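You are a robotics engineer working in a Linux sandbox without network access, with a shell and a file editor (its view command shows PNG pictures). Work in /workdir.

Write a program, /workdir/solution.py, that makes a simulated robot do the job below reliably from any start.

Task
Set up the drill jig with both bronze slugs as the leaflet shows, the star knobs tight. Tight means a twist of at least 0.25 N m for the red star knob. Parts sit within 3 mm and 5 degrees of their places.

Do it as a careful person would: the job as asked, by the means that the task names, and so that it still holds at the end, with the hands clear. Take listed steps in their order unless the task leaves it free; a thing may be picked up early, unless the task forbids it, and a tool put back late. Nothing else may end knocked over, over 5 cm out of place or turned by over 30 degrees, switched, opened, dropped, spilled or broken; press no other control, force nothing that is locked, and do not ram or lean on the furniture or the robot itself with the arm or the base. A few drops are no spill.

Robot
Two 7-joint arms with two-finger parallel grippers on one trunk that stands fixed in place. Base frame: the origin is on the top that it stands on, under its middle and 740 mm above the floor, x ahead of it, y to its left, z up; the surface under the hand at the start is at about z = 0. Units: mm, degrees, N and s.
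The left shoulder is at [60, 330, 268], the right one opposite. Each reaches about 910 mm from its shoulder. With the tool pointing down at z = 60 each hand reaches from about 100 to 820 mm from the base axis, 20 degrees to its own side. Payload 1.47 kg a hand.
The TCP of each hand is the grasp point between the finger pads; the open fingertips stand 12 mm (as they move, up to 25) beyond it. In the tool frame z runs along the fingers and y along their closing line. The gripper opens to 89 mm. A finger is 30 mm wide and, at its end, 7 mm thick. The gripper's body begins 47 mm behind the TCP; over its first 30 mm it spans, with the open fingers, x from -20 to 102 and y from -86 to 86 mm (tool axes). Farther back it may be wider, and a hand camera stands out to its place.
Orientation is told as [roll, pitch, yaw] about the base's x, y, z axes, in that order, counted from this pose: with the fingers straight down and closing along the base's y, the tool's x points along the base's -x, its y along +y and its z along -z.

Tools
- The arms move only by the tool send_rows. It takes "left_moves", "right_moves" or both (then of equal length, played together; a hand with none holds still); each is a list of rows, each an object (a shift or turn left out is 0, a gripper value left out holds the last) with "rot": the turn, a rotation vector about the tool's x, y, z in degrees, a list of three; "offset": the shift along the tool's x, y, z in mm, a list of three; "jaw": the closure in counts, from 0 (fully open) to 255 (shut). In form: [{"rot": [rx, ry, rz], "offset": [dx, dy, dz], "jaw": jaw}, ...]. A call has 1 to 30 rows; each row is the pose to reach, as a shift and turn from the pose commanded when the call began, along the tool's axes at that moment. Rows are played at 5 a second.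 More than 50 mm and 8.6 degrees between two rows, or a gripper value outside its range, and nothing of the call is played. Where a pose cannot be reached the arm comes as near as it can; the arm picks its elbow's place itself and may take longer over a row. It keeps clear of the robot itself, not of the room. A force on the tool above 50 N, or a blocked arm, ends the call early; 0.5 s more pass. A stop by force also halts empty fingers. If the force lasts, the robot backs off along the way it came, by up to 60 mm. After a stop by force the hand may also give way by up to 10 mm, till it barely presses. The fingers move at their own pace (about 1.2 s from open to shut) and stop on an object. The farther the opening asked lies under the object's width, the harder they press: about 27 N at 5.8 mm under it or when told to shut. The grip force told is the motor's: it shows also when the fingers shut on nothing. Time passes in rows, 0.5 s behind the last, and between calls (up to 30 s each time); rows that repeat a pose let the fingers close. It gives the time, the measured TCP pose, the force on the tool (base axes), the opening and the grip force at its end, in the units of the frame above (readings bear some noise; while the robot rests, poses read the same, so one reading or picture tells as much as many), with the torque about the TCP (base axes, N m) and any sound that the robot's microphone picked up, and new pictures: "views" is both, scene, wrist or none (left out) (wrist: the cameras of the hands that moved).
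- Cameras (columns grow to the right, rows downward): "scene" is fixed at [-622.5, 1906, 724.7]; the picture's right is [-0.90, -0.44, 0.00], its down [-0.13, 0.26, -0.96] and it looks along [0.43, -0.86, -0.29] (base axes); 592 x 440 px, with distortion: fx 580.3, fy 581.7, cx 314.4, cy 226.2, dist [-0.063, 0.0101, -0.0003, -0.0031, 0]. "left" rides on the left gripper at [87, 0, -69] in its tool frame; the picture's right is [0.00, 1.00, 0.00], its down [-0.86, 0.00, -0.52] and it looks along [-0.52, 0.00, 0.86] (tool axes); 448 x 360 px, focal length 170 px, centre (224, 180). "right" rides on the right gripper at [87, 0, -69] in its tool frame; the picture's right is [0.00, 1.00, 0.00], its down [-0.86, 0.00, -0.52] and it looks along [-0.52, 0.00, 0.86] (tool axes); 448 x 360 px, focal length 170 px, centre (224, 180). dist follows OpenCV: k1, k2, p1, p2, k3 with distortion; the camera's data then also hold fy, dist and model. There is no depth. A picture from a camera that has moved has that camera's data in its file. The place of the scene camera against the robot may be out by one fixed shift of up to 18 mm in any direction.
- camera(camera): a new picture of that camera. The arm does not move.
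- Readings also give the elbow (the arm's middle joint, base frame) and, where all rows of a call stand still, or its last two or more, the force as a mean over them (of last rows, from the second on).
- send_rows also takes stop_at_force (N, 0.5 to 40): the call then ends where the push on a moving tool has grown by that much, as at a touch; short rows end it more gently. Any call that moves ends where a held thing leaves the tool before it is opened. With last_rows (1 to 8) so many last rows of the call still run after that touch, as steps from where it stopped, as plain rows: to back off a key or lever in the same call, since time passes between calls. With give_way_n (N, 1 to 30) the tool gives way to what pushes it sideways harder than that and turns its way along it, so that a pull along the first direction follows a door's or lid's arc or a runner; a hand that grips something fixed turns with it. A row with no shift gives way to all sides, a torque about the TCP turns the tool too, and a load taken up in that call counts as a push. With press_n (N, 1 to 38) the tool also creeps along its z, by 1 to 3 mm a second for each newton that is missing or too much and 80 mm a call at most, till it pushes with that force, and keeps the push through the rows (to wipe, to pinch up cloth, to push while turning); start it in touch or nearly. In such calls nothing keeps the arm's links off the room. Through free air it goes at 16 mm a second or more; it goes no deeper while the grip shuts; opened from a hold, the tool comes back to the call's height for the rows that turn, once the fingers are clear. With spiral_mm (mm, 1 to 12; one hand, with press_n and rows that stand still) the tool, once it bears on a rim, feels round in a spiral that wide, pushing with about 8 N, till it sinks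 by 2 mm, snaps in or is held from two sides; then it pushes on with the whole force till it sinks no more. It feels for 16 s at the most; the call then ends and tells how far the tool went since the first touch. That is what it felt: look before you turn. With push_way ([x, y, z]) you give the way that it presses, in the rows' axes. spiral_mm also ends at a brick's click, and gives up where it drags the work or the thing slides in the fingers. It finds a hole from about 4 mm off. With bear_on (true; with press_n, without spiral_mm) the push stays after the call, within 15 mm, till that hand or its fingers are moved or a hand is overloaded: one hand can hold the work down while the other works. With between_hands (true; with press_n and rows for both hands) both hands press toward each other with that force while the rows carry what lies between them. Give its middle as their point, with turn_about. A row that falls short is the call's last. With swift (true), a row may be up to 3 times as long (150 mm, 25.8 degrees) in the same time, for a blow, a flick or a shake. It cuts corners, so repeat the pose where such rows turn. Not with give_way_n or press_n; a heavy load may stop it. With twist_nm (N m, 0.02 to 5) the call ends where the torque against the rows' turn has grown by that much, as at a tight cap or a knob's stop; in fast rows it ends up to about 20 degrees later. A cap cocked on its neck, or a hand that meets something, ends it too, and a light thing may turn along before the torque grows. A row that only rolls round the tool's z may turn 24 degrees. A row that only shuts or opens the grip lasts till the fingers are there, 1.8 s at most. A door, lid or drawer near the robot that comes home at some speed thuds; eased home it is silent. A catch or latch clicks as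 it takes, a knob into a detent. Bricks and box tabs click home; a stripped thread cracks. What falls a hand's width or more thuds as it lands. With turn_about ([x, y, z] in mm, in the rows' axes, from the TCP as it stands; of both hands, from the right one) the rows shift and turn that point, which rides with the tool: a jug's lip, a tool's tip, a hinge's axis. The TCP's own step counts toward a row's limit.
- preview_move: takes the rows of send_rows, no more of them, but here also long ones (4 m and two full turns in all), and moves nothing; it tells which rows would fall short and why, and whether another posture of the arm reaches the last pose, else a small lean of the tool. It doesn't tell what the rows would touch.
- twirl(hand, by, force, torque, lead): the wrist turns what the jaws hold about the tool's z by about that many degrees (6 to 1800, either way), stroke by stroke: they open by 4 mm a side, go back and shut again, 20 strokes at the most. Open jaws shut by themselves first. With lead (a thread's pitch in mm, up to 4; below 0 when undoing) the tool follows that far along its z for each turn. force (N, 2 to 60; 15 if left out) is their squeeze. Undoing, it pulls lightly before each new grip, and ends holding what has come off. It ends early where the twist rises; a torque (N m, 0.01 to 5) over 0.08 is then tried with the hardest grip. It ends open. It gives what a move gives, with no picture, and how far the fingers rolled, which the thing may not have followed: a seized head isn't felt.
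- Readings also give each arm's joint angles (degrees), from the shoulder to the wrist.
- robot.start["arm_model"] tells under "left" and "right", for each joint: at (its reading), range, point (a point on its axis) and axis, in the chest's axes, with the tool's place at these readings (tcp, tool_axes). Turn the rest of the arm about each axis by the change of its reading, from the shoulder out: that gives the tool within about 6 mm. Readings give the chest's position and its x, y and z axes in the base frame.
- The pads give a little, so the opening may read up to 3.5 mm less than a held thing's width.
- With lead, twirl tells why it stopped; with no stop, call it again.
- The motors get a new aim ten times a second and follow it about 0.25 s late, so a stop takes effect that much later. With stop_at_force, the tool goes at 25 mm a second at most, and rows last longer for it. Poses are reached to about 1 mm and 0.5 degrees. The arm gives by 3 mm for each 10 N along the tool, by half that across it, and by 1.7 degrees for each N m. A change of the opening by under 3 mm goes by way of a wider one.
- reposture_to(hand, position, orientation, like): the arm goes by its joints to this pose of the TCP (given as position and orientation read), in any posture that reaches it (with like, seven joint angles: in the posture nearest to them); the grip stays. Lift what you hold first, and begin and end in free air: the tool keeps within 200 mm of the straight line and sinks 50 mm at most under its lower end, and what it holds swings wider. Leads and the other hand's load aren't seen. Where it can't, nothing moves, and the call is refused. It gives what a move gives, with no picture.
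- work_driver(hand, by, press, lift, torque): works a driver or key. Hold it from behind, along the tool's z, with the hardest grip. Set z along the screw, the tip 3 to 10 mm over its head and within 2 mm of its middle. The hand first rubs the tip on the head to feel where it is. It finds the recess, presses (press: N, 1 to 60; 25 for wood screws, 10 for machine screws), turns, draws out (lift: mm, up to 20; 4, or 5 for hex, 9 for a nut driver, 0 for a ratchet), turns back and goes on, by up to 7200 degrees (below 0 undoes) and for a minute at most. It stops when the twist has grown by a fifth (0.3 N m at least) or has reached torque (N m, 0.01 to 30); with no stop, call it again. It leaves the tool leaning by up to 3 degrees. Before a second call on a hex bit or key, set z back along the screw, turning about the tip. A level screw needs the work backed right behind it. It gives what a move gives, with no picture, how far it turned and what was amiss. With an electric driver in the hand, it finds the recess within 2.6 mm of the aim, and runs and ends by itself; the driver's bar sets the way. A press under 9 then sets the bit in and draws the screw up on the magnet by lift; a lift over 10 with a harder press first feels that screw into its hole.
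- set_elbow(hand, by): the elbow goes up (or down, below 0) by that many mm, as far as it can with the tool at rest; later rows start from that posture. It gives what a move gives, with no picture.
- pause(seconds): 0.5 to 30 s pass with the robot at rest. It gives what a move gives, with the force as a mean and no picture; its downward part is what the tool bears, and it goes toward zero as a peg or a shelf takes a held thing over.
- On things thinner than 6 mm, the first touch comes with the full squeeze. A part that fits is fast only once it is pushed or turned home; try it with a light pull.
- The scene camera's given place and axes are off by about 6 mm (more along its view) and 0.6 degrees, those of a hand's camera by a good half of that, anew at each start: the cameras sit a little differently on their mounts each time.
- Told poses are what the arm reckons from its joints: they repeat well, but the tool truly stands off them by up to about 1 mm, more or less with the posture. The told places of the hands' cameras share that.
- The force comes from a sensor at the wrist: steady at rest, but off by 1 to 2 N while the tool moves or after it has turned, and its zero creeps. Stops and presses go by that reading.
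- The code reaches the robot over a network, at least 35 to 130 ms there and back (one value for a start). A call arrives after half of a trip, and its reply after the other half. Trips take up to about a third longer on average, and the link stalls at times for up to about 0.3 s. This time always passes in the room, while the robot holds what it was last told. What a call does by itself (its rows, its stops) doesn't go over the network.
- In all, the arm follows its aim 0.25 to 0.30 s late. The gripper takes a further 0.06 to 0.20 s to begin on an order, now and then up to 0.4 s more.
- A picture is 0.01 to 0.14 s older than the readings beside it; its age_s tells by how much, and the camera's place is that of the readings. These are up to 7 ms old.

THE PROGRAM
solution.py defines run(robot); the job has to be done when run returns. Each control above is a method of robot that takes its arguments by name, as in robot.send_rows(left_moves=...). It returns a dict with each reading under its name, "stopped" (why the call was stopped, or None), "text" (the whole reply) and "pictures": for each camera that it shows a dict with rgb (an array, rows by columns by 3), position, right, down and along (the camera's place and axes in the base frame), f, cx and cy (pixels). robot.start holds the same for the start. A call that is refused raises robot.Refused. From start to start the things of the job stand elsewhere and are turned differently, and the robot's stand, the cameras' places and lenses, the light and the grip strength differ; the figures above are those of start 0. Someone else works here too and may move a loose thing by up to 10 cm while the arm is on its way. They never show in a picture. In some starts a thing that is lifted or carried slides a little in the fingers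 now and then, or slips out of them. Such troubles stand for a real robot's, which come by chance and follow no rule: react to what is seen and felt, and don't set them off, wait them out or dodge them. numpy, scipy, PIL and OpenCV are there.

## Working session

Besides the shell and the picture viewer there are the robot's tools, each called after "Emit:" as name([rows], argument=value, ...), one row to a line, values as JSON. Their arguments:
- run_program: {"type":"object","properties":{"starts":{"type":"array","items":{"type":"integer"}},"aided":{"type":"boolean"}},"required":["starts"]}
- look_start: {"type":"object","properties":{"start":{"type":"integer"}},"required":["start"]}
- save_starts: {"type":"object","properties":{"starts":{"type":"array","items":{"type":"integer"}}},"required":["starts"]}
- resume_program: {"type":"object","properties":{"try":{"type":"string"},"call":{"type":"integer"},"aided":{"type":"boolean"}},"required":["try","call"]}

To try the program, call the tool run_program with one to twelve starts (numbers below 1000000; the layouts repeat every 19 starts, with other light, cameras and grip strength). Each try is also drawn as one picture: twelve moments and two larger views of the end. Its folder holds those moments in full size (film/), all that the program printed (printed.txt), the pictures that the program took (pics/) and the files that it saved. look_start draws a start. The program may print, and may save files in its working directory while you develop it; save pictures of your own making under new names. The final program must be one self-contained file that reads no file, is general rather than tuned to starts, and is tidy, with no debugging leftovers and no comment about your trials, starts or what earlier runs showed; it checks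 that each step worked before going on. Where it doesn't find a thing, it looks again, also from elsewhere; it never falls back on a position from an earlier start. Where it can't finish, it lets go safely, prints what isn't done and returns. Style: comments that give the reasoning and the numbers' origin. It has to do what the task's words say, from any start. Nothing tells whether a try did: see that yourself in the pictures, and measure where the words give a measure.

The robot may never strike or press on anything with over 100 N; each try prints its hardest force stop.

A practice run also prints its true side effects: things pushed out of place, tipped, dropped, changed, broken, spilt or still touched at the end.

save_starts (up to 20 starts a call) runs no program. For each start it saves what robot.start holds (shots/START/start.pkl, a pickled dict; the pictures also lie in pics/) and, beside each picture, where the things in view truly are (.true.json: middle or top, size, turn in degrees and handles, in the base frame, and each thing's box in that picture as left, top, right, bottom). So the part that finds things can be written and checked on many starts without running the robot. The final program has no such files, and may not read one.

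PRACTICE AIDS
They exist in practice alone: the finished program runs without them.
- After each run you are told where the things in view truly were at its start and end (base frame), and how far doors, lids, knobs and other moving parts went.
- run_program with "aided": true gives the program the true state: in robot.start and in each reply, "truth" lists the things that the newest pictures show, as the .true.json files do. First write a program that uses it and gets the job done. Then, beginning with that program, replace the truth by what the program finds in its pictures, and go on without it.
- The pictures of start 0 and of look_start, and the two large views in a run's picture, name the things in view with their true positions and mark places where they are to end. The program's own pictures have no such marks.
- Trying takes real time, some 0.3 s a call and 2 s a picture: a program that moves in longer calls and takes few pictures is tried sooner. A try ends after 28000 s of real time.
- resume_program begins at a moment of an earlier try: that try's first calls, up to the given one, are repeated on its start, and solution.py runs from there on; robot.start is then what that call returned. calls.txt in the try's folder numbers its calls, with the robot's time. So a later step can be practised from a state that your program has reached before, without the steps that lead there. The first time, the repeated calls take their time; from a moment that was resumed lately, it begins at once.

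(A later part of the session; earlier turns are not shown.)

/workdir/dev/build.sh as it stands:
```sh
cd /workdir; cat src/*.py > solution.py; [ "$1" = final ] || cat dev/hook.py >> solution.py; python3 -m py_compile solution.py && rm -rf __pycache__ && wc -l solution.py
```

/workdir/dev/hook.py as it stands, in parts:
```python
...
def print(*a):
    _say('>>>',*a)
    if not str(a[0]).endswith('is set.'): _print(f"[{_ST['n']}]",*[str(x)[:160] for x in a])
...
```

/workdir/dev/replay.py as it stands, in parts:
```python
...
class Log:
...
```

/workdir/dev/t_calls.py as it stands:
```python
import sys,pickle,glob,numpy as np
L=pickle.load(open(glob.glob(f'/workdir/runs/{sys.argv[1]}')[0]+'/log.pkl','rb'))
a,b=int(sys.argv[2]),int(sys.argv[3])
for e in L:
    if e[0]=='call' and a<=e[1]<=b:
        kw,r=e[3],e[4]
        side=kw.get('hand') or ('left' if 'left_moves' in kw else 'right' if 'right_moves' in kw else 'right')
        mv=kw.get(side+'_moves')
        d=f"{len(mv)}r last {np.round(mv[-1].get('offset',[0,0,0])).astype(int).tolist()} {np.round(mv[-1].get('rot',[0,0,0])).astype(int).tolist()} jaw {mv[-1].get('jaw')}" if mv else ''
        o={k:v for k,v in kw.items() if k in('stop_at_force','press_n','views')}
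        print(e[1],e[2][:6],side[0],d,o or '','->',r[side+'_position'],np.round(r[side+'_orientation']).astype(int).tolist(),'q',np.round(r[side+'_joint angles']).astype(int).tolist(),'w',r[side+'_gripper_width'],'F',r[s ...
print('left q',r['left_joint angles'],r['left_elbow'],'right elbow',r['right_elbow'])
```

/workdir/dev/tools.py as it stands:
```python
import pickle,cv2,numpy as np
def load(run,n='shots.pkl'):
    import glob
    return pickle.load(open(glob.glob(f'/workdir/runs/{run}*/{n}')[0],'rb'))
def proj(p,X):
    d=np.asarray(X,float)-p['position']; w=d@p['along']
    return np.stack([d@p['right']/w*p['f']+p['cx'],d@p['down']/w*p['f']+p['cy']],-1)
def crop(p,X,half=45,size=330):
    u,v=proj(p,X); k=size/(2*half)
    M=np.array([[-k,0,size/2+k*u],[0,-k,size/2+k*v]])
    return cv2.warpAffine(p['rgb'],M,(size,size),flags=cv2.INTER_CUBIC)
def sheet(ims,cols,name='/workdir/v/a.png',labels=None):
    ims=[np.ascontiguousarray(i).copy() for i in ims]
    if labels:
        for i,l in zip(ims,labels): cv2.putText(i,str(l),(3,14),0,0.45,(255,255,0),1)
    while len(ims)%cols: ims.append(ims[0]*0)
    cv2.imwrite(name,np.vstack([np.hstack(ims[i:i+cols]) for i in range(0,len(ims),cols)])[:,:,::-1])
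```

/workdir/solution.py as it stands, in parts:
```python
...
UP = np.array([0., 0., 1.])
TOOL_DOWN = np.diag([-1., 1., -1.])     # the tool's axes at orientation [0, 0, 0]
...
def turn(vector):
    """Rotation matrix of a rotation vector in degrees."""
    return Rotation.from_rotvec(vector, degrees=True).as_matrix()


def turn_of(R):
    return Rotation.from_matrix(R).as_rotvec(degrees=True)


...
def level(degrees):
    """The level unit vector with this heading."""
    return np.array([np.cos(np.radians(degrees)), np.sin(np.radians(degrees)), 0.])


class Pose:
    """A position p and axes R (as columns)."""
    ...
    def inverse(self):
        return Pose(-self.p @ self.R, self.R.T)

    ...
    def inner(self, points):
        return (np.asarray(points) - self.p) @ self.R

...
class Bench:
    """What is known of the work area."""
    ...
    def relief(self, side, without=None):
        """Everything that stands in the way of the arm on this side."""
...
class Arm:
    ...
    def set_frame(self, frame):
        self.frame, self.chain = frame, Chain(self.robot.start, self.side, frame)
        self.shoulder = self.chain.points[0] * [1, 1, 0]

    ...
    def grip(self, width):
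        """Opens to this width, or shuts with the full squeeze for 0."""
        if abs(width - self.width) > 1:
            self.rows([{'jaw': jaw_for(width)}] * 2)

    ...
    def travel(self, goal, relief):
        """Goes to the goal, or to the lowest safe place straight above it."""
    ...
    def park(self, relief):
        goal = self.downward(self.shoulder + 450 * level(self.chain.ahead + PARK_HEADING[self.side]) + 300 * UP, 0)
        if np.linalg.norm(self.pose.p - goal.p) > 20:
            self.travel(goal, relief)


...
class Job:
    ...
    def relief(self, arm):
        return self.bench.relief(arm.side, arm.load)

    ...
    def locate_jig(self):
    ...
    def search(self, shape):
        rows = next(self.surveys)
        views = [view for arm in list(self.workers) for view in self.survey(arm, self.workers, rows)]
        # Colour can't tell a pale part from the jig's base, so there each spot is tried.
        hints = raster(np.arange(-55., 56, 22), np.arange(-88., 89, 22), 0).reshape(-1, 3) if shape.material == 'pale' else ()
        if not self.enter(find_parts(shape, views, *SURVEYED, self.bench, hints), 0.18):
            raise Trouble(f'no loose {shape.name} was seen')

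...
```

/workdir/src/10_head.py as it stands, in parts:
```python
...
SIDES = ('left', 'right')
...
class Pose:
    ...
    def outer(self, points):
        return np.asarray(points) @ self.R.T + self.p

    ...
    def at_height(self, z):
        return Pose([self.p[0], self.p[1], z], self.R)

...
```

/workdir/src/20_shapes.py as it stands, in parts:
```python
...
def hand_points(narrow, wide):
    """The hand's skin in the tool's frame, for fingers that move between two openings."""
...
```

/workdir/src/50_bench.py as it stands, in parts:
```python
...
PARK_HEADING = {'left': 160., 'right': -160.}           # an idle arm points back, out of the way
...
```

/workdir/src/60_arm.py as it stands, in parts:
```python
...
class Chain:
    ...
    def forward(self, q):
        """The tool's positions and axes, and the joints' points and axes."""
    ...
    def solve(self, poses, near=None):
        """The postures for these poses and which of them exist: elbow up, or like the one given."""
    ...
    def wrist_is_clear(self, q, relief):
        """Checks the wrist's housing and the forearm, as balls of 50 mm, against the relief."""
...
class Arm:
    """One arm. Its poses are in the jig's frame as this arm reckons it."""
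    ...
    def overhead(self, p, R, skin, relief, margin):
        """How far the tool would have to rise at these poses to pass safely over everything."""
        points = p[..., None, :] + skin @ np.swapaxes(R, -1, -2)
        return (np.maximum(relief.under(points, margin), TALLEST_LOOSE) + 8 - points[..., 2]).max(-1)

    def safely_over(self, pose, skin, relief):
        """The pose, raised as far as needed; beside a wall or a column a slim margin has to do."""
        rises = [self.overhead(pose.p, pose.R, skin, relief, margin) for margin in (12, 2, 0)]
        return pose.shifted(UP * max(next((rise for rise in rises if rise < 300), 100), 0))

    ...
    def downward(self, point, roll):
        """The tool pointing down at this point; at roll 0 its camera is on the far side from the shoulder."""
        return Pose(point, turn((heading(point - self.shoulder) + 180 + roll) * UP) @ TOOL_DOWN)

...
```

```bash
cd /workdir; python3 - <<'E'
import json,glob,pickle,numpy as np
for n in range(19):
    T={}
    for f in glob.glob(f'shots/{n}/**/*.true.json',recursive=True):
        d=json.load(open(f))
        d=d if isinstance(d,list) else d.get('things',d)
        for t in d: T[t['name']+str(np.round(t['centre'],0))]=t
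    out=[]
    for t in T.values():
        c=np.array(t['centre'])
        for s in (330,-330):
            r=np.hypot(c[0]-60,c[1]-s)
            if r<175: out.append(f"{t['name'].split()[-1]} {c.round().astype(int).tolist()} r={r:.0f} tilt {t.get('tilt')}")
    print(n,len(T),'; '.join(out))
E
python3 dev/t_calls.py '013_start57' 296 346 | cut -c1-230
```

```text
0 15 guide [156, 346, 11] r=97 tilt 180
1 16 knob [84, -172, 12] r=160 tilt 0
2 16 pillar [219, -295, 39] r=163 tilt 0
3 16 knob [211, -332, 20] r=151 tilt 0
4 16 slug [77, -158, 18] r=173 tilt 0; guide [179, -303, 19] r=122 tilt 0
5 15 
6 16 guide [231, -298, 19] r=174 tilt 0; knob [215, 323, 20] r=155 tilt 0
7 16 slug [150, 260, 18] r=114 tilt 0
8 16 washer [205, -245, 18] r=168 tilt 0; knob [172, -395, 20] r=129 tilt 0
9 16 leaf [203, 317, 12] r=144 tilt 23
10 16 
11 16 pillar [89, 170, 31] r=163 tilt 0; knob [197, -404, 14] r=156 tilt 57
12 16 ring [146, 238, 16] r=126 tilt 15; washer [205, 255, 18] r=163 tilt 0
13 16 leaf [221, -303, 14] r=163 tilt 0
14 16 knob [128, -192, 12] r=154 tilt 0
15 16 
16 16 
17 16 
18 16 guide [96, 161, 11] r=173 tilt 0
296 repost l   -> [-207.6, 609.0, 306.2] [1, 0, -49] q [-125, -18, -8, 122, -2, 76, -2] w 88.7 F [0.0, 0.8, 1.1]  
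297 repost l   -> [-23.1, 640.9, 297.8] [2, 0, -82] q [-98, -31, -6, 134, -2, 77, -5] w 88.7 F [-0.3, 0.3, 1.2]  
298 repost l   -> [124.2, 585.1, 275.9] [2, 0, -114] q [-74, -44, -2, 146, 0, 78, -10] w 88.7 F [-0.3, 0.3, 0.3]  
299 repost l   -> [198.3, 495.2, 246.2] [1, 0, -143] q [-49, -56, -2, 156, 0, 80, -13] w 88.7 F [-0.1, 0.1, 0.4]  
300 repost l   -> [221.0, 393.9, 202.4] [1, 0, -175] q [-22, -69, -1, 167, 0, 81, -17] w 88.7 F [0.1, 0.0, 0.2]  
301 repost l   -> [208.2, 327.8, 159.6] [0, 0, 160] q [1, -79, 0, 177, 0, 82, -19] w 88.7 F [0.3, 0.0, 0.0]  
302 send_r l 1r last [0, 0, 0] [0, 0, 0] jaw None {'views': 'wrist'} -> [208.3, 327.7, 160.1] [0, 0, 160] q [1, -79, 0, 176, 0, 82, -19] w 88.7 F [0.1, 0.2, 0.0]  
303 repost l   -> [241.3, 417.2, 115.1] [0, 0, -140] q [-26, -53, 1, 176, 1, 57, 14] w 88.7 F [0.0, -0.1, 0.0]  
304 send_r l 1r last [0, 0, 0] [0, 0, 0] jaw None {'views': 'wrist'} -> [241.2, 417.1, 114.9] [0, 0, -140] q [-26, -53, 1, 177, 1, 57, 14] w 88.7 F [0.2, 0.1, 0.2]  
305 send_r l 2r last [0, 0, 0] [0, 0, 0] jaw 155  -> [241.2, 417.1, 114.9] [0, 0, -140] q [-26, -53, 1, 177, 1, 57, 14] w 34.8 F [-0.1, 0.1, 0.0]  
306 repost l   -> [160.3, 348.1, 108.7] [0, -30, -165] q [-13, -41, 0, 171, 1, 79, 2] w 34.8 F [0.1, 0.2, -0.1]  
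307 send_r l 4r last [38, 1, 67] [0, 0, 0] jaw None {'stop_at_force': 4.0} -> [160.3, 348.2, 108.7] [0, -30, -165] q [-13, -41, 0, 171, 1, 79, 2] w 34.8 F [0.0, 0.1, -0.1]  SHORT
308 send_r l 2r last [0, 0, 0] [0, 0, 0] jaw None  -> [160.3, 348.2, 108.7] [0, -30, -165] q [-13, -41, 0, 171, 1, 79, 2] w 34.8 F [0.2, -0.1, -0.1]  
309 send_r r 2r last [0, 0, 0] [0, 0, 0] jaw None  -> [-363.8, -483.9, 300.5] [0, 0, 20] q [-154, -6, -6, 111, -1, 74, 0] w 88.3 F [-0.2, 0.3, 0.3]  
310 repost l   -> [191.6, 445.6, 148.4] [0, -24, -136] q [-42, -33, 0, 159, 1, 78, 2] w 34.8 F [0.1, 0.0, 0.1]  
311 repost l   -> [128.0, 574.9, 192.4] [0, -17, -104] q [-73, -26, -2, 146, 0, 77, 2] w 34.8 F [0.1, 0.4, 0.5]  
312 repost l   -> [-21.4, 644.4, 231.1] [0, -11, -74] q [-102, -19, -3, 134, 0, 76, 2] w 34.8 F [-0.3, 0.4, 0.9]  
313 repost l   -> [-234.0, 600.4, 272.3] [0, -4, -42] q [-133, -11, -4, 121, -1, 75, 1] w 34.8 F [0.0, 0.9, 1.4]  
314 repost l   -> [-361.8, 482.9, 300.3] [0, 0, -20] q [-154, -6, -6, 111, 0, 74, 0] w 34.8 F [0.1, 0.7, 1.7]  
315 send_r r 2r last [0, 0, -19] [0, 0, 0] jaw None  -> [-363.8, -483.9, 319.9] [0, 0, 20] q [-153, -6, -7, 108, -1, 78, 0] w 88.3 F [0.0, 0.3, 0.4]  
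316 repost r   -> [-206.6, -725.0, 326.2] [1, 0, 35] q [-130, -1, 7, 102, -1, 79, 21] w 88.3 F [-0.1, 0.2, 0.7]  
317 repost r   -> [97.4, -831.2, 330.1] [1, 1, 52] q [-82, 5, -4, 95, -1, 81, 43] w 88.3 F [-0.1, 0.5, 0.4]  
318 repost r   -> [400.5, -731.0, 331.2] [0, 1, 67] q [-46, 10, -4, 88, 0, 82, 64] w 88.3 F [0.1, 0.3, -0.2]  
319 repost r   -> [600.0, -437.6, 331.2] [0, 1, 83] q [-9, 15, -3, 81, 0, 84, 86] w 88.3 F [0.2, -0.1, -0.1]  
320 repost r   -> [571.7, -70.8, 327.3] [0, 0, 99] q [28, 20, -1, 74, 0, 85, 108] w 88.3 F [-0.3, 0.1, 0.2]  
321 repost r   -> [331.0, 197.3, 322.2] [0, 0, 114] q [63, 25, 0, 68, 0, 87, 129] w 88.3 F [-0.5, -0.1, 0.3]  
322 repost r   -> [212.0, 250.6, 320.2] [0, 0, 120] q [75, 27, 0, 66, 0, 87, 136] w 88.3 F [-0.2, 0.0, 0.0]  
323 send_r r 7r last [-1, 0, 205] [0, 0, 0] jaw None  -> [210.1, 252.6, 114.7] [0, 0, 120] q [75, 32, 1, 92, -1, 56, 136] w 88.3 F [0.0, -0.1, 0.4]  
324 send_r r 1r last [0, 0, 0] [0, 0, 0] jaw None {'views': 'wrist'} -> [210.2, 252.5, 114.6] [0, 0, 120] q [75, 32, 1, 92, -1, 56, 136] w 88.3 F [0.0, 0.0, 0.2]  
325 send_r r 2r last [0, 0, 0] [0, 0, 0] jaw 155  -> [210.1, 252.6, 114.6] [0, 0, 120] q [75, 32, 1, 92, -1, 56, 136] w 35.1 F [-0.4, 0.1, 0.3]  
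326 send_r r 8r last [-101, -5, 7] [-6, -14, -42] jaw None  -> [172.1, 332.2, 108.1] [1, -13, 156] q [68, 47, 14, 70, 4, 63, 99] w 35.1 F [-0.3, 0.3, 0.4]  SHORT
327 send_r r 2r last [30, 17, -7] [0, 0, 0] jaw None {'stop_at_force': 4.0} -> [192.8, 304.9, 108.6] [1, -13, 156] q [64, 42, 14, 78, 5, 60, 96] w 35.1 F [-0.2, 0.0, 0.0]  
328 send_r r 2r last [0, 0, 0] [0, 0, 0] jaw None  -> [192.8, 305.0, 108.5] [1, -13, 156] q [64, 42, 14, 78, 5, 60, 96] w 35.1 F [-0.1, 0.0, 0.2]  
329 send_r l 2r last [0, 0, 0] [0, 0, 0] jaw None  -> [-362.7, 484.0, 299.5] [0, 0, -20] q [-154, -6, -6, 111, -1, 74, 0] w 34.8 F [-0.2, 1.0, 1.9]  
330 send_r r 2r last [0, 0, 0] [0, 0, 0] jaw 0  -> [192.8, 305.0, 108.5] [1, -13, 156] q [64, 42, 14, 78, 5, 60, 96] w 88.7 F [-0.1, -0.1, -0.1]  
331 repost r   -> [260.2, 307.1, 114.2] [0, 0, 160] q [72, 46, 0, 68, 0, 65, 93] w 88.7 F [0.0, 0.3, -0.9]  
332 send_r r 1r last [0, 0, 0] [0, 0, 0] jaw None {'views': 'wrist'} -> [260.4, 307.1, 115.1] [0, 0, 160] q [73, 46, 0, 68, 0, 65, 93] w 88.7 F [-0.1, -0.4, 0.0]  
333 repost r   -> [175.9, 236.4, 114.7] [0, 0, 100] q [79, 27, 0, 100, 0, 53, 159] w 88.7 F [0.1, 0.2, 0.6]  
334 send_r r 1r last [0, 0, 0] [0, 0, 0] jaw None {'views': 'wrist'} -> [175.8, 236.8, 115.1] [0, 0, 100] q [79, 27, 0, 99, 0, 53, 158] w 88.7 F [0.0, -0.1, 0.0]  
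335 send_r r 2r last [0, 0, 0] [0, 0, 0] jaw 155  -> [175.7, 236.8, 115.0] [0, 0, 100] q [79, 27, 0, 99, 0, 53, 158] w 34.8 F [-0.3, 0.2, -0.1]  
336 send_r r 3r last [0, 0, -50] [0, 0, 0] jaw None  -> [176.0, 237.1, 165.3] [0, 0, 100] q [79, 24, 0, 96, 0, 60, 158] w 34.8 F [-0.2, 0.1, 0.1]  
337 repost r   -> [229.9, 39.8, 134.7] [-30, -20, -110] q [49, 15, 4, 116, 23, 78, -23] w 34.8 F [-0.3, 0.1, 0.0]  
338 repost r   -> [208.3, -35.2, 165.3] [0, 60, -12] q [31, 9, 4, 129, 39, 91, -150] w 34.8 F [0.2, 0.0, 0.1]  
339 repost r   -> [226.1, 1.7, 168.1] [0, 59, -13] q [32, 14, 5, 122, 40, 90, -147] w 34.8 F [0.1, -0.3, 0.2]  
340 repost r   -> [252.9, 166.0, 172.4] [-1, 58, -14] q [46, 35, 3, 90, 47, 91, -132] w 34.8 F [0.2, -0.3, 0.4]  
341 repost r   -> [207.0, 300.6, 168.0] [0, 59, -13] q [59, 54, -1, 60, 55, 92, -120] w 34.8 F [-0.3, -0.1, 0.5]  
342 repost r   -> [169.0, 343.1, 164.0] [0, 60, -13] q [62, 62, 1, 49, 56, 91, -114] w 34.8 F [0.0, 0.0, -0.1]  
343 send_r r 3r last [-51, 0, 29] [0, 0, 0] jaw None  -> [169.6, 343.2, 105.9] [0, 60, -13] q [62, 66, 2, 49, 55, 88, -118] w 34.8 F [-0.1, 0.1, 0.3]  
344 send_r r 4r last [-68, 0, 40] [0, 0, 0] jaw None {'stop_at_force': 4.0} -> [169.6, 343.4, 103.2] [0, 60, -13] q [62, 67, 2, 49, 55, 88, -118] w 34.8 F [-0.1, -0.1, 0.4]  SHORT
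345 send_r r 2r last [2, 0, -1] [0, 0, 0] jaw None  -> [169.8, 343.3, 105.2] [0, 60, -13] q [62, 66, 2, 49, 55, 88, -118] w 34.8 F [0.1, 0.0, 0.1]  
346 send_r l 2r last [0, 0, 0] [0, 0, 0] jaw None  -> [-362.8, 484.0, 299.8] [0, 0, -20] q [-154, -6, -6, 111, -1, 74, 0] w 34.8 F [0.0, 1.2, 1.7]  
left q [-153.5, -5.7, -6.2, 111.3, -0.6, 74.3, 0.3] [37.1, 334.8, 565.0] right elbow [192.8, -73.1, 337.0]
```

```bash
cd /workdir; ls dev runs/012_start60; python3 - <<'E'
import pickle
P=pickle.load(open('runs/012_start60/prev.pkl','rb'))
print(type(P),len(P))
for p in P[:3]: print(str(p)[:900]); print()
E
ls dev/*probe* dev/*prev* 2>/dev/null
```

```text
dev:
base.py
build.sh
cal.pkl
collect.py
colstats.py
dims.py
hook.py
kin.py
lib.py
measure.py
mkcache.py
mktruth.py
ortho.py
replay.py
sub.py
t_cal.py
t_calls.py
t_cov.py
t_dbg.py
t_dbg2.py
t_f.py
t_find.py
t_find2.py
t_home.py
t_ih.py
t_ih2.py
t_jig.py
t_plan.py
t_x.py
tools.py
tp.sh
truth.pkl

runs/012_start60:
calls.txt
dev.txt
film
film.png
pics
prev.pkl
printed.txt
solution.py
<class 'list'> 180
(-90, 60, 0, 30, "right hand would fall short: row 1, 2, 3, 4, 5, 6, 7, 8, 9, 10, 11, 12, 13, 14, 15 (row 1: the arm would meet the robot's body; short by 15.0 mm and 5.0 degrees; no clear posture reaches the last pose from here)")

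(-90, 60, 0, 70, "right hand would fall short: row 1, 2, 3, 4, 5, 6, 7, 8, 9, 10, 11, 12, 13, 14, 15 (row 1: the arm would meet the robot's body; short by 5.0 mm and 2.0 degrees; no clear posture reaches the last pose from here)")

(-90, 60, 0, 110, "right hand would fall short: row 2, 3, 4, 5, 6, 7, 8, 9, 10, 11, 12, 13, 14, 15 (row 2: the arm would meet the robot's body; short by 25.0 mm and 0.0 degrees; no clear posture reaches the last pose from here)")
```

```bash
cd /workdir; tail -40 runs/012_start60/solution.py | cut -c1-200; python3 - <<'E'
import pickle,re
P=pickle.load(open('runs/012_start60/prev.pkl','rb'))
for p in P:
    m=re.search(r"\(row (\d+): ([^;]*); short by ([\d.]+) mm and ([\d.]+)",p[4])
    print(p[:4],(m.group(1),m.group(2)[-12:],m.group(3),m.group(4)) if m else p[4][:60]) if p[0] in(0,) else None
E
```

```text
                    arm.park(self.relief(arm))
        lacking = {shape.name: len(STATIONS) - (len(self.bench.placed(shape)) if self.bench else 0) for shape in STEPS}
        if any(lacking.values()):
            print('Not done:', ', '.join(f'{count} x {name}' for name, count in lacking.items() if count))
        else:
            print('The jig is set up and both star knobs are tight.')


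def run(robot):
    job = Job(robot)
    try:
        job.get_ready()
        job.assemble()
    except Trouble as trouble:
        print(f'Giving up: {trouble}.')
    finally:
        job.finish()

import re,pickle
def run(robot):
    job=Job(robot); L,R=job.arms
    jig=job.locate_jig(); b=Bench(jig,job.shoulders)
    for a in job.arms: a.set_frame(jig)
    L.park(b.relief('left'))
    R.travel(jig.inverse()@Pose([280,60,200],turn(150*UP)@TOOL_DOWN),b.relief('right'))
    here=jig@R.pose; out=[]; f=open('dev.txt','w')
    def rows(ps): return [{'offset':here.inner(p.p).tolist(),'rot':turn_of(here.R.T@p.R).tolist()} for p in ps]
    first=True
    for bearing in (-90,-60,-30):
      for yaw in (60,120,180,240):
        for slant in (0,-20,20):
          line=[]
          for z in (30,70,110,170,260):
            Rm=turn(yaw*UP)@turn([0,slant,0])@TOOL_DOWN
            ps=[Pose(np.array([60,330,z])+d*level(bearing),Rm) for d in [260]+list(range(190,59,-10))]
            try: t=robot.preview_move(right_moves=rows(ps))['text']
            except robot.Refused as e: t='REF '+str(e)
            if first: f.write(t[:1500]+'\n'); first=False
            out.append((bearing,yaw,slant,z,t))
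    pickle.dump(out,open('prev.pkl','wb'))
```

```bash
cd /workdir; cat src/*.py > solution.py; cat >> solution.py <<'E'

import re,pickle,time
def run(robot):
    job=Job(robot); L,R=job.arms
    jig=job.locate_jig(); b=Bench(jig,job.shoulders)
    for a in job.arms: a.set_frame(jig)
    out=[]; f=open('dev.txt','w'); C=np.array([60,330,0.])
    for arm,other in ((L,R),(R,L)):
      other.park(b.relief(other.side))
      for bearing in ((10,-40,50) if arm is L else (10,-40)):
        for slant,turned in ((-30,0),(-45,0),(-15,0),(-30,25),(45,180),(60,180),(30,180),(75,180)):
          Rm=turn((bearing+180+turned)*UP)@turn([0,slant,0])@TOOL_DOWN
          try: arm.travel(jig.inverse()@Pose(C+190*level(bearing)+150*UP,Rm),b.relief(arm.side))
          except Trouble as e: f.write(f'{arm.side} {bearing} {slant} {turned} {e}\n'); f.flush(); continue
          for width in (35,):
            arm.grip(width)
            here=jig@arm.pose
            def rows(ps): return [{'offset':here.inner(p.p).tolist(),'rot':turn_of(here.R.T@p.R).tolist()} for p in ps]
            for z in (25,45,70,100,130,180):
              ds=[190,160]+list(range(140,69,-5))
              ps=[Pose(C+z*UP+d*level(bearing),Rm) for d in ds]
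              try: t=robot.preview_move(**{arm.side+'_moves':rows(ps)})['text']
              except robot.Refused as e: t='REF '+str(e)
              out.append((arm.side,bearing,slant,turned,width,z,ds,Rm,arm.joints,t))
          pickle.dump(out,open('prev.pkl','wb'))
    print(len(out))
E
echo ok
```

```text
ok
```

Emit:
run_program(starts=[57], aided=true)

```text
start 57: the program ran to its end; ended at 95 s after 162 calls; force stops 0; side effects: none; picture: runs/014_start57/film.png
truly, at the start (base frame, mm): white seat ring middle [470.0, 205.0, 19.0], turned -90.0 degrees; bronze slug middle [260.0, 373.0, 26.0], turned 111.0 degrees; rest pillar middle [160.0, -67.0, 31.0], turned -48.0 degrees; blue jig leaf middle [263.0, 108.0, 14.0], turned 55.0 degrees; black drill guide middle [156.0, 346.0, 11.0], turned -37.0 degrees; thick washer middle [255.0, 205.0, 18.0], turned -90.0 degrees; white seat ring middle [280.0, -1.0, 19.0], turned -134.0 degrees; bronze slug middle [254.0, -302.0, 26.0], turned -147.0 degrees; rest pillar middle [157.0, 141.0, 31.0], turned -178.0 degrees; blue jig leaf middle [478.0, -283.0, 14.0], turned -108.0 degrees; black drill guide middle [163.0, -47.0, 11.0], turned 74.0 degrees; thick washer middle [255.0, -145.0, 18.0], turned -90.0 degrees; red star knob middle [333.0, 358.0, 20.0], turned -7.0 degrees; red star knob middle [466.0, -160.0, 20.0], turned -155.0 degrees; jig base middle [410.0, 30.0, 51.0], turned -90.0 degrees; jig kit board middle [370.0, 30.0, 10.0], turned -90.0 degrees
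truly, at the end (base frame, mm): white seat ring middle [470.0, 205.0, 19.0], turned -90.0 degrees; bronze slug middle [260.0, 373.0, 26.0], turned 111.0 degrees; blue jig leaf middle [263.0, 108.0, 14.0], turned 55.0 degrees; black drill guide middle [156.0, 346.0, 11.0], turned -37.0 degrees; thick washer middle [255.0, 205.0, 18.0], turned -90.0 degrees; white seat ring middle [280.0, -1.0, 19.0], turned -134.0 degrees; rest pillar middle [157.0, 141.0, 31.0], turned -178.0 degrees; blue jig leaf middle [478.0, -283.0, 14.0], turned -108.0 degrees; black drill guide middle [163.0, -47.0, 11.0], turned 74.0 degrees; red star knob middle [333.0, 358.0, 20.0], turned -7.0 degrees; red star knob middle [466.0, -160.0, 20.0], turned -155.0 degrees; jig kit board middle [370.0, 30.0, 10.0], turned -90.0 degrees; jig base middle [410.0, 30.0, 51.0], turned -90.0 degrees
truly, parts that move: brown mailer back wall turns from 90 (shut) to 0 (open) degrees: -0 at the start, -0 to -0 on the way, -0 at the end; brown mailer left back ear turns from 90 (shut) to 0 (open) degrees: 0 at the start, 0 to 0 on the way, 0 at the end; brown mailer lid turns from 90 (shut) to 0 (open) degrees: -0 at the start, -0 to -0 on the way, -0 at the end
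120
```

```bash
cd /workdir; cat runs/014_start57/dev.txt; cat > dev/t_x.py <<'E'
exec(open('/workdir/dev/lib.py').read())
import re
P=pickle.load(open('/workdir/runs/014_start57/prev.pkl','rb')); C=np.array([60,330,0.])
last=None
for side,bearing,slant,turned,width,z,ds,Rm,q,t in P:
    m=re.search(r"\(row (\d+): ([^;]*); short by ([\d.]+) mm and ([\d.]+)",t)
    key=(side,bearing,slant,turned)
    if key!=last: print('\n',key,np.round(q).astype(int).tolist(),end='\n     '); last=key
    if not m: print(z,'free',t[:30],end=' | '); continue
    d=ds[int(m.group(1))-1]+float(m.group(3))
    pose=Pose(C+z*UP+d*level(bearing),Rm); S=hand_points(width,width); W=pose.outer(S); r=np.linalg.norm(W[:,:2]-C[:2],axis=1); k=r.argmin()
    print(f"z{z}: {d:.0f} r{r[k]:.0f}@z{W[k,2]:.0f} t{S[k,2]:.0f} {'' if 'body' in m.group(2) else m.group(2)[-15:]}",end=' | ')
E
python3 dev/t_x.py
```

```text
left 10 45 180 no clear way was found
left 10 60 180 no clear way was found
left 10 30 180 no clear way was found
left 10 75 180 no clear way was found
left -40 45 180 no clear way was found
left -40 60 180 no clear way was found
left -40 30 180 no clear way was found
left -40 75 180 no clear way was found
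left 50 45 180 no clear way was found
left 50 60 180 no clear way was found
left 50 30 180 no clear way was found
left 50 75 180 no clear way was found
right 10 -30 0 no clear way was found
right 10 -45 0 no clear way was found
right 10 -15 0 no clear way was found
right 10 -30 25 no clear way was found
right 10 45 180 no clear way was found
right 10 60 180 no clear way was found
right 10 30 180 no clear way was found
right 10 75 180 no clear way was found

 ('left', 10, -30, 0) [-10, -24, 0, 152, 0, 81, 0]
     z25: 96 r73@z11 t24  | z45: 107 r84@z31 t24  | z70: 108 r85@z56 t24  | z100: 108 r85@z86 t24  | z130: 96 r73@z116 t24  | z180: 95 r72@z166 t24  | 
 ('left', 10, -45, 0) [-10, -8, 0, 143, 0, 90, 0]
     z25: 97 r71@z18 t24  | z45: 111 r85@z38 t24  | z70: 111 r85@z63 t24  | z100: 107 r81@z93 t24  | z130: 99 r73@z123 t24  | z180: 92 r67@z173 t24  | 
 ('left', 10, -15, 0) [-10, -41, -1, 163, 0, 73, 0]
     z25: 114 r95@z5 t24  | z45: 106 r87@z25 t24  | z70: 106 r87@z50 t24  | z100: 103 r84@z80 t24  | z130: 94 r75@z110 t24  | z180: 103 r84@z160 t24  | 
 ('left', 10, -30, 25) [-20, -25, 0, 154, 8, 80, 12]
     z25: 103 r71@z11 t24  | z45: 115 r83@z31 t24  | z70: 117 r84@z56 t24  | z100: 116 r84@z86 t24  | z130: 106 r74@z116 t24  | z180: 106 r74@z166 t24  | 
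 ('left', -40, -30, 0) [40, -23, 0, 152, 0, 81, 0]
     z25: 93 r70@z11 t24  | z45: 105 r82@z31 t24  | z70: 106 r83@z56 t24  | z100: 106 r83@z86 t24  | z130: 93 r70@z116 t24  | z180: 92 r69@z166 t24  | 
 ('left', -40, -45, 0) [40, -8, 0, 142, 0, 90, 0]
     z25: 94 r68@z18 t24  | z45: 109 r83@z38 t24  | z70: 109 r83@z63 t24  | z100: 105 r79@z93 t24  | z130: 96 r70@z123 t24  | z180: 92 r67@z173 t24  | 
 ('left', -40, -15, 0) [40, -41, 0, 163, 0, 73, 0]
     z25: 114 r95@z5 t24  | z45: 100 r81@z25 t24  | z70: 101 r82@z50 t24  | z100: 103 r84@z80 t24  | z130: 94 r75@z110 t24  | z180: 103 r84@z160 t24  | 
 ('left', -40, -30, 25) [30, -25, 0, 154, 8, 80, 12]
     z25: 103 r71@z11 t24  | z45: 114 r82@z31 t24  | z70: 114 r82@z56 t24  | z100: 114 r82@z86 t24  | z130: 102 r70@z116 t24  | z180: 101 r69@z166 t24  | 
 ('left', 50, -30, 0) [-51, -23, 1, 152, 0, 81, -1]
     z25: 91 r68@z11 t24  | z45: 103 r80@z31 t24  | z70: 104 r81@z56 t24  | z100: 104 r81@z86 t24  | z130: 96 r73@z116 t24  | z180: 94 r71@z166 t24  | 
 ('left', 50, -45, 0) [-51, -7, 1, 142, 0, 90, 0]
     z25: 92 r67@z18 t24  | z45: 107 r81@z38 t24  | z70: 107 r81@z63 t24  | z100: 103 r77@z93 t24  | z130: 99 r73@z123 t24  | z180: 92 r67@z173 t24  | 
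 ('left', 50, -15, 0) [-50, -41, 0, 163, 0, 73, 0]
     z25: 110 r91@z5 t24  | z45: 104 r85@z25 t24  | z70: 104 r85@z50 t24  | z100: 103 r84@z80 t24  | z130: 94 r75@z110 t24  | z180: 103 r84@z160 t24  | 
 ('left', 50, -30, 25) [-56, -25, -3, 154, 7, 80, 13]
     z25: 92 r60@z11 t24  | z45: 105 r73@z31 t24  | z70: 107 r75@z56 t24  | z100: 107 r75@z86 t24  | z130: 102 r70@z116 t24  | z180: 102 r70@z166 t24  | 
 ('right', -40, -30, 0) [61, 17, 5, 113, 38, 48, 80]
     z25: 93 r70@z11 t24  | z45: 105 r82@z31 t24  | z70: 106 r83@z56 t24  | z100: 106 r83@z86 t24  | z130: 93 r70@z116 t24  | z180: 91 r68@z166 t24  | 
 ('right', -40, -45, 0) [62, 19, -1, 114, 59, 55, 62]
     z25: 94 r68@z18 t24  | z45: 109 r83@z38 t24  | z70: 109 r83@z63 t24  | z100: 104 r78@z93 t24  | z130: 96 r70@z123 t24  | z180: 92 r67@z173 t24 t the other arm | 
 ('right', -40, -15, 0) [69, 18, 1, 110, 18, 49, 99]
     z25: 101 r82@z5 t24  | z45: 101 r82@z25 t24  | z70: 101 r82@z50 t24  | z100: 102 r83@z80 t24 t the other arm | z130: 97 r78@z110 t24 t the other arm | z180: 108 r89@z160 t24 t the other arm | 
 ('right', -40, -30, 25) [62, 25, 2, 99, 32, 65, 63]
     z25: 101 r69@z11 t24  | z45: 112 r80@z31 t24  | z70: 113 r81@z56 t24  | z100: 113 r81@z86 t24  | z130: 101 r69@z116 t24  | z180: 100 r68@z166 t24  | 
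 ('right', -40, 45, 180) [62, 19, -1, 114, 59, 55, -118]
     z25: 93 r50@z130 t-44  | z45: 108 r65@z150 t-44  | z70: 108 r65@z175 t-44  | z100: 104 r61@z205 t-44  | z130: 96 r53@z235 t-44 t the other arm | z180: 91 r48@z285 t-44 t the other arm | 
 ('right', -40, 60, 180) [54, 23, 2, 114, 72, 64, -132]
     z25: 97 r71@z26 t24  | z45: 109 r82@z46 t24  | z70: 109 r82@z71 t24  | z100: 102 r75@z101 t24  | z130: 96 r70@z131 t24  | z180: 94 r68@z181 t24 t the other arm | 
 ('right', -40, 30, 180) [68, 17, -2, 113, 41, 49, -101]
     z25: 120 r51@z116 t-44  | z45: 119 r50@z136 t-44  | z70: 121 r52@z161 t-44 t the other arm | z100: 119 r50@z191 t-44 t the other arm | z130: 125 r56@z221 t-44 t the other arm | z180: 124 r55@z271 t-44 t the other arm | 
 ('right', -40, 75, 180) [49, 29, 2, 113, 81, 76, -141]
     z25: 108 r82@z33 t24  | z45: 108 r82@z53 t24  | z70: 108 r82@z78 t24  | z100: 103 r78@z108 t24  | z130: 96 r71@z138 t24  | z180: 95 r70@z188 t24 t the other arm | 
```

```bash
cd /workdir; bash dev/build.sh; cat dev/lib.py | head -30; python3 dev/t_calls.py '013_start57' 385 412 | cut -c1-200;  python3 dev/t_calls.py '013_start57' 448 456 | cut -c1-200; sed -n 114,118p runs/013_start57/dev.txt
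```

```text
1872 solution.py
import sys,glob,time; sys.path.insert(0,'/workdir/dev')
from tools import load,sheet,pickle
for f in sorted(glob.glob('/workdir/src/*.py')): exec(compile(open(f).read(),f,'exec'))
np.set_printoptions(precision=2,suppress=True,linewidth=200)
I0=Pose([0,0,0])
def view_of(p,mount=I0,frame=I0):
    h=p['hand']; st=p['state']
    hand=Pose(st[h+'_position'],tool_axes(st[h+'_orientation'])); eye=hand.inverse()@Pose(p['position'],Rotation.from_matrix(np.column_stack([p['right'],p['down'],p['along']])).as_matrix())
    v=View(p,frame.inverse()@hand,st[h+'_gripper_width'],eye,mount); v.tag=p['tag']; v.side=h; v.truth=p.get('truth'); return v
def start_views(st): return [view_of(dict(st['pictures'][h],hand=h,state=st,tag='start')) for h in SIDES]
def vcrop(v,X,half=35,size=280,P=(),col=(255,0,255)):
    u,w=v.project(np.array(X,float)); k=size/(2*half)
    im=cv2.warpAffine(np.uint8(v.rgb),np.array([[-k,0,size/2+k*u],[0,-k,size/2+k*w]]),(size,size),flags=cv2.INTER_CUBIC)
    if len(P):
        for q in (np.array([u,w])-v.project(P))*k+size/2: cv2.circle(im,(int(q[0]*8),int(q[1]*8)),5,col,-1,cv2.LINE_AA,3)
    return im
def dataset(run):
    s=load(run); B=[t for p in s for t in p['truth'] or [] if t['name']=='jig base'][0]['centre']
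    jig0=Pose([B[0]+4,B[1]-5,0],turn(1.5*UP)); cal={}
    for h in SIDES:
        V=[view_of(p) for p in s if p['hand']==h and p['tag']=='cal']
        cal[h]=calibrate(V,jig0) if V else (Pose([B[0],B[1],0]),I0,0)
    things=[]
    for p in s:
        for t in p['truth'] or []:
            if not any(o['name']==t['name'] and np.linalg.norm(np.subtract(o['centre'],t['centre']))<15 for o in things): things.append(t)
    return [view_of(p,cal[p['hand']][1]) for p in s],cal,B,things
RUNS=['005_start0','005_start10']+[f'008_start{n}' for n in range(20,29)]+[f'009_start{n}' for n in (30,31,32,33,35,36,37)]
SH={'pillar':PILLAR,'ring':RING,'slug':SLUG,'leaf':LEAF,'guide':GUIDE,'washer':WASHER,'knob':KNOB}
def shape_of(t): return SH.get(t['name'].split()[-1])
385 send_r l 1r last [0, 0, 0] [0, 0, 0] jaw None {'views': 'wrist'} -> [154.8, -44.3, 114.7] [0, 0, 80] q [76, -5, 0, 143, 0, 42, -25] w 88.7 F [-0.3, 0.0, -0.2]  
386 repost l   -> [154.3, -43.9, 114.6] [0, 0, 180] q [68, -6, 8, 144, 1, 42, 75] w 88.7 F [-0.4, -0.5, -1.0]  
387 send_r l 1r last [0, 0, 0] [0, 0, 0] jaw None {'views': 'wrist'} -> [154.2, -44.0, 114.6] [0, 0, 180] q [68, -6, 8, 144, 1, 42, 75] w 88.7 F [-0.3, -0.6, -0.7]  
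388 repost l   -> [390.8, 97.5, 143.7] [0, 0, -153] q [29, -6, 6, 138, 1, 47, 62] w 88.7 F [-0.4, -0.5, -0.7]  
389 repost l   -> [475.4, 392.7, 176.7] [0, 0, -123] q [-12, -6, 4, 132, 1, 53, 48] w 88.7 F [-0.1, -0.4, -0.3]  
390 repost l   -> [324.5, 672.2, 211.0] [0, 0, -93] q [-57, -6, 5, 127, 1, 59, 34] w 88.7 F [-0.2, -0.1, -0.5]  
391 repost l   -> [16.2, 770.6, 246.2] [0, 0, -64] q [-94, -6, -1, 120, 0, 65, 21] w 88.7 F [-0.3, 0.3, 0.0]  
392 repost l   -> [-280.2, 622.9, 282.9] [0, 0, -34] q [-136, -6, -4, 114, 0, 71, 7] w 88.7 F [-0.5, 0.5, 0.3]  
393 repost l   -> [-363.0, 484.0, 300.1] [0, 0, -20] q [-154, -6, -6, 112, 0, 74, 0] w 88.7 F [-0.6, 0.5, 0.7]  
394 repost r   -> [-151.9, -699.8, 290.8] [0, -3, 63] q [-117, -8, -3, 115, -1, 76, -2] w 34.8 F [-0.2, 0.2, -0.6]  
395 repost r   -> [132.1, -726.9, 282.3] [0, -5, 106] q [-77, -10, -2, 118, -1, 77, -5] w 34.8 F [0.0, -0.1, -0.7]  
396 repost r   -> [361.4, -557.1, 273.6] [1, -8, 152] q [-33, -13, -2, 121, -2, 79, -7] w 34.8 F [-0.3, 0.0, -0.8]  
397 repost r   -> [413.9, -311.0, 265.0] [0, -10, -165] q [5, -15, -1, 125, -2, 80, -10] w 34.8 F [-0.1, 0.0, -0.6]  
398 repost r   -> [301.4, -103.9, 256.5] [1, -13, -122] q [46, -17, -1, 128, -4, 82, -12] w 34.8 F [-0.1, -0.1, -1.0]  
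399 repost r   -> [150.5, -31.6, 250.1] [0, -15, -89] q [74, -19, 2, 131, -3, 83, -14] w 34.8 F [-0.4, -0.1, -0.7]  
400 send_r r 5r last [38, 1, 138] [0, 0, 0] jaw None  -> [152.1, -30.0, 107.4] [0, -15, -89] q [72, -8, 4, 145, -4, 57, -13] w 34.8 F [-0.2, -0.1, -0.5]  
401 send_r r 4r last [19, 0, 75] [0, 0, 0] jaw None {'stop_at_force': 4.0} -> [151.2, -31.0, 29.4] [0, -15, -89] q [71, 4, 4, 148, -7, 42, -10] w 34.8 F [0.4, -0.3, 0.0]  
402 send_r r 2r last [0, 0, 0] [0, 0, 0] jaw 255  -> [151.2, -31.0, 29.5] [0, -15, -89] q [71, 4, 4, 148, -7, 42, -10] w 21.7 F [0.3, -0.1, 0.3]  
403 send_r r 2r last [-8, 0, -29] [0, 0, 0] jaw None {'stop_at_force': 12.0} -> [152.1, -30.8, 59.6] [0, -15, -89] q [70, -1, 5, 147, -5, 48, -12] w 21.7 F [-0.3, 0.0, -0.5]  
404 send_r r 3r last [-13, 0, -48] [0, 0, 0] jaw None  -> [151.9, -31.3, 110.1] [0, -15, -89] q [70, -8, 5, 145, -4, 58, -13] w 21.7 F [0.1, -0.3, -0.4]  
405 send_r r 2r last [-6, 0, -24] [0, 0, 0] jaw None  -> [152.2, -31.3, 134.7] [0, -15, -89] q [70, -11, 5, 143, -3, 62, -14] w 21.7 F [-0.2, 0.1, -0.2]  
406 send_r r 21r last [16, 80, 0] [-63, 5, 119] jaw None  -> [231.0, -14.0, 131.2] [46, 52, 170] q [85, 30, -3, 108, -30, 101, 127] w 21.7 F [0.0, 0.2, -0.4]  
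407 send_r r 7r last [10, -15, -5] [0, 10, 28] jaw None  -> [245.5, -2.8, 134.4] [0, 75, 120] q [91, 38, -8, 101, -34, 107, 153] w 21.7 F [0.0, -0.2, -0.2]  
408 send_r r 2r last [-31, 0, 8] [0, 0, 0] jaw None  -> [244.3, -1.9, 102.3] [0, 75, 120] q [91, 42, -8, 100, -33, 104, 155] w 21.7 F [0.5, -0.2, -0.2]  
409 send_r r 3r last [-61, -1, 17] [0, 0, 0] jaw None {'stop_at_force': 4.0} -> [245.8, -2.8, 39.8] [0, 75, 120] q [90, 50, -7, 98, -32, 100, 158] w 21.7 F [0.1, -0.1, -0.5] stopped in row 3 (right ha
410 send_r r 2r last [0, 0, 0] [0, 0, 0] jaw 153  -> [245.7, -2.8, 39.8] [0, 75, 120] q [90, 50, -7, 98, -32, 100, 158] w 35.5 F [-0.2, 0.0, -0.2]  
411 send_r r 2r last [29, 0, -8] [0, 0, 0] jaw None  -> [245.5, -2.6, 70.1] [0, 75, 120] q [90, 46, -8, 100, -32, 102, 156] w 35.5 F [-0.3, 0.0, 0.1]  
412 send_r r 2r last [30, 0, -8] [0, 0, 0] jaw None  -> [245.3, -2.6, 101.4] [0, 75, 120] q [91, 42, -8, 101, -33, 104, 155] w 35.5 F [0.2, 0.0, 0.0]  
left q [-154.1, -6.0, -5.5, 111.7, -0.6, 74.0, 0.6] [39.0, 335.0, 565.1] right elbow [64.1, -97.1, 452.9]
448 send_r r 2r last [-1, 1, -4] [0, 0, 0] jaw None  -> [203.7, 300.1, 111.0] [8, -19, 158] q [70, 48, 1, 66, 20, 74, 84] w 34.4 F [-0.2, 0.1, 0.1]  
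449 send_r r 5r last [-52, -30, 17] [-1, -9, -19] jaw None  -> [162.3, 345.2, 108.6] [0, -30, 179] q [68, 62, 9, 44, 21, 83, 70] w 34.4 F [0.3, 0.0, -0.2]  
450 send_r r 4r last [38, -1, 67] [0, 0, 0] jaw None {'stop_at_force': 4.0} -> [162.3, 345.1, 108.6] [0, -30, 179] q [68, 62, 9, 44, 21, 83, 70] w 34.4 F [0.0, 0.3, -0.3]  SHORT
451 send_r r 2r last [0, 0, 0] [0, 0, 0] jaw None  -> [162.3, 345.1, 108.5] [0, -30, 179] q [68, 62, 9, 44, 21, 83, 70] w 34.4 F [-0.2, -0.1, -0.1]  
452 send_r l 2r last [0, 0, 0] [0, 0, 0] jaw None  -> [-362.4, 483.4, 299.8] [0, 0, -20] q [-154, -6, -6, 112, -1, 74, 0] w 88.7 F [-0.3, 0.7, 0.6]  
453 send_r r 2r last [19, 27, -11] [0, 0, 0] jaw None {'stop_at_force': 4.0} -> [183.7, 317.7, 109.1] [0, -30, 179] q [65, 55, 9, 58, 22, 79, 66] w 34.4 F [0.1, 0.2, -0.3]  
454 send_r r 2r last [19, 27, -11] [0, 0, 0] jaw None {'stop_at_force': 4.0} -> [205.7, 290.6, 108.5] [0, -30, 179] q [62, 50, 8, 66, 22, 77, 62] w 34.4 F [0.0, 0.2, -0.1]  
455 send_r r 2r last [0, 0, 0] [0, 0, 0] jaw None  -> [205.5, 290.7, 108.4] [0, -30, 179] q [62, 50, 8, 66, 22, 77, 62] w 34.4 F [0.3, 0.1, 0.1]  
456 send_r l 2r last [0, 0, 0] [0, 0, 0] jaw None  -> [-362.4, 483.4, 299.7] [0, 0, -20] q [-154, -6, -6, 112, -1, 74, 0] w 88.7 F [-0.5, 0.9, 0.6]  
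left q [-154.1, -6.0, -5.7, 111.7, -0.6, 74.0, 0.4] [38.1, 335.0, 564.9] right elbow [174.0, -99.0, 416.8]
[387 738s] inspected left drill guide [-257.9, -74.1, 10.6] 90 true-est [0.4, 0.1, 0.4] tilt 90
[387 738s] plan right merit 31.9 slant 15 aside ([-272.0, 60.0, 22.0], 75)
[402 771s] grasped w 21.7 want 21.0 err [-0.3, -0.1, -0.2]
[403 773s] >>> Setback: no clear way was found.
[423 807s] find drill guide 2 80 [([-154.0, -50.0, 19.0], 0, 0.77)]
```

```bash
cd /workdir; cat > dev/t_route.py <<'E'
exec(open('/workdir/dev/replay.py').read())
class Rb:
    def __init__(s,st): s.start=st
def at_call(run,n,side):
    L=Log(run); st=pickle.load(open(f"/workdir/shots/{int(run.split('start')[1])%19}/start.pkl",'rb'))
    rb=Rb(st); arms={h:Arm(rb,h) for h in SIDES}; sh={h:a.shoulder for h,a in arms.items()}
    for h,a in arms.items():
        E=[e for e in L.views if e[2]==h]
        a.set_frame(Pose(*E[-1][4])); a.reading=L.calls[n][4]
    return arms[side],Bench(arms[side].frame,sh),L
def why(arm,start,goal,relief):
    skin=arm.skin(); start=arm.safely_over(start,skin,relief); goal=arm.safely_over(goal,skin,relief); print('start',start.p,'goal',goal.p)
    for cruise in (0,135,200,320):
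        stops=[pose.at_height(max(pose.p[2], cruise)) for pose in [start,goal]]
        first, found = arm.chain.solve(stops[:1], arm.joints); rest, exist = arm.chain.solve(stops[1:])
        q=np.linspace(first[0],rest[0],40); p,R=arm.chain.forward(q)[:2]
        print(cruise,found,exist,first[0].round(),rest[0].round(),'\n  over',arm.overhead(p,R,skin,relief,2).round().astype(int).tolist(),'\n  wrist',''.join(str(int(x)) for x in arm.chain.wrist_is_clear(q,relief)))
if __name__=='__main__':
    arm,b,L=at_call('013_start57',455,'right'); rel=b.relief('right')
    goal = arm.downward(arm.shoulder + 450 * level(arm.chain.ahead + PARK_HEADING[arm.side]) + 300 * UP, 0)
    why(arm,arm.pose,goal,rel)
E
python3 dev/t_route.py
```

```text
start [-206.08  259.33  108.66] goal [-769.52 -518.89  300.  ]
0 [ True] [ True] [62. 50.  8. 66. 22. 77. 62.] [-160.   -6.    0.  111.    0.   74.    0.] 
  over [0, -6, -12, -18, -24, -18, 47, 97, 116, 819, 832, 825, 817, 808, 718, 67, 102, 96, 91, 85, 75, 23, -113, -118, -123, -132, -146, -150, -155, -159, -164, -168, -172, -175, -179, -183, -186, -190, -193, -196] 
  wrist 1111111111111111111111111111111111111111
135 [ True] [ True] [62. 48.  8. 64. 22. 80. 63.] [-160.   -6.    0.  111.    0.   74.    0.] 
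  over [-26, -32, -37, -42, -47, -40, 22, 76, 96, 789, 813, 807, 800, 792, 38, 52, 87, 83, 78, 73, 64, 12, -123, -128, -132, -140, -153, -157, -161, -165, -169, -172, -176, -179, -182, -185, -188, -191, -193, -196] 
  wrist 1111111111111111111111111111111111111111
200 [ True] [ True] [62. 46.  8. 57. 22. 88. 67.] [-160.   -6.    0.  111.    0.   74.    0.] 
  over [-91, -95, -98, -102, -105, -99, -32, 21, 46, 741, 766, 762, 755, 749, -2, 13, 51, 48, 45, 42, 34, -16, -150, -152, -155, -162, -173, -176, -178, -180, -182, -184, -186, -188, -189, -191, -192, -194, -195, -196] 
  wrist 1111111111111111111111111111111111111111
320 [False] [ True] [ 64.  60.   8.  14.  23. 114.  78.] [-160.   -6.    0.  108.    0.   78.    0.] 
  over [-207, -209, -211, -213, -216, -206, -137, -75, 592, 667, 665, 663, 660, 656, 651, -78, -39, -40, -41, -41, -42, -49, -225, -226, -226, -227, -238, -237, -237, -236, -235, -234, -232, -230, -228, -226, -224, -221, -219, -216] 
  wrist 1111111111111111111111111111111111111111
```

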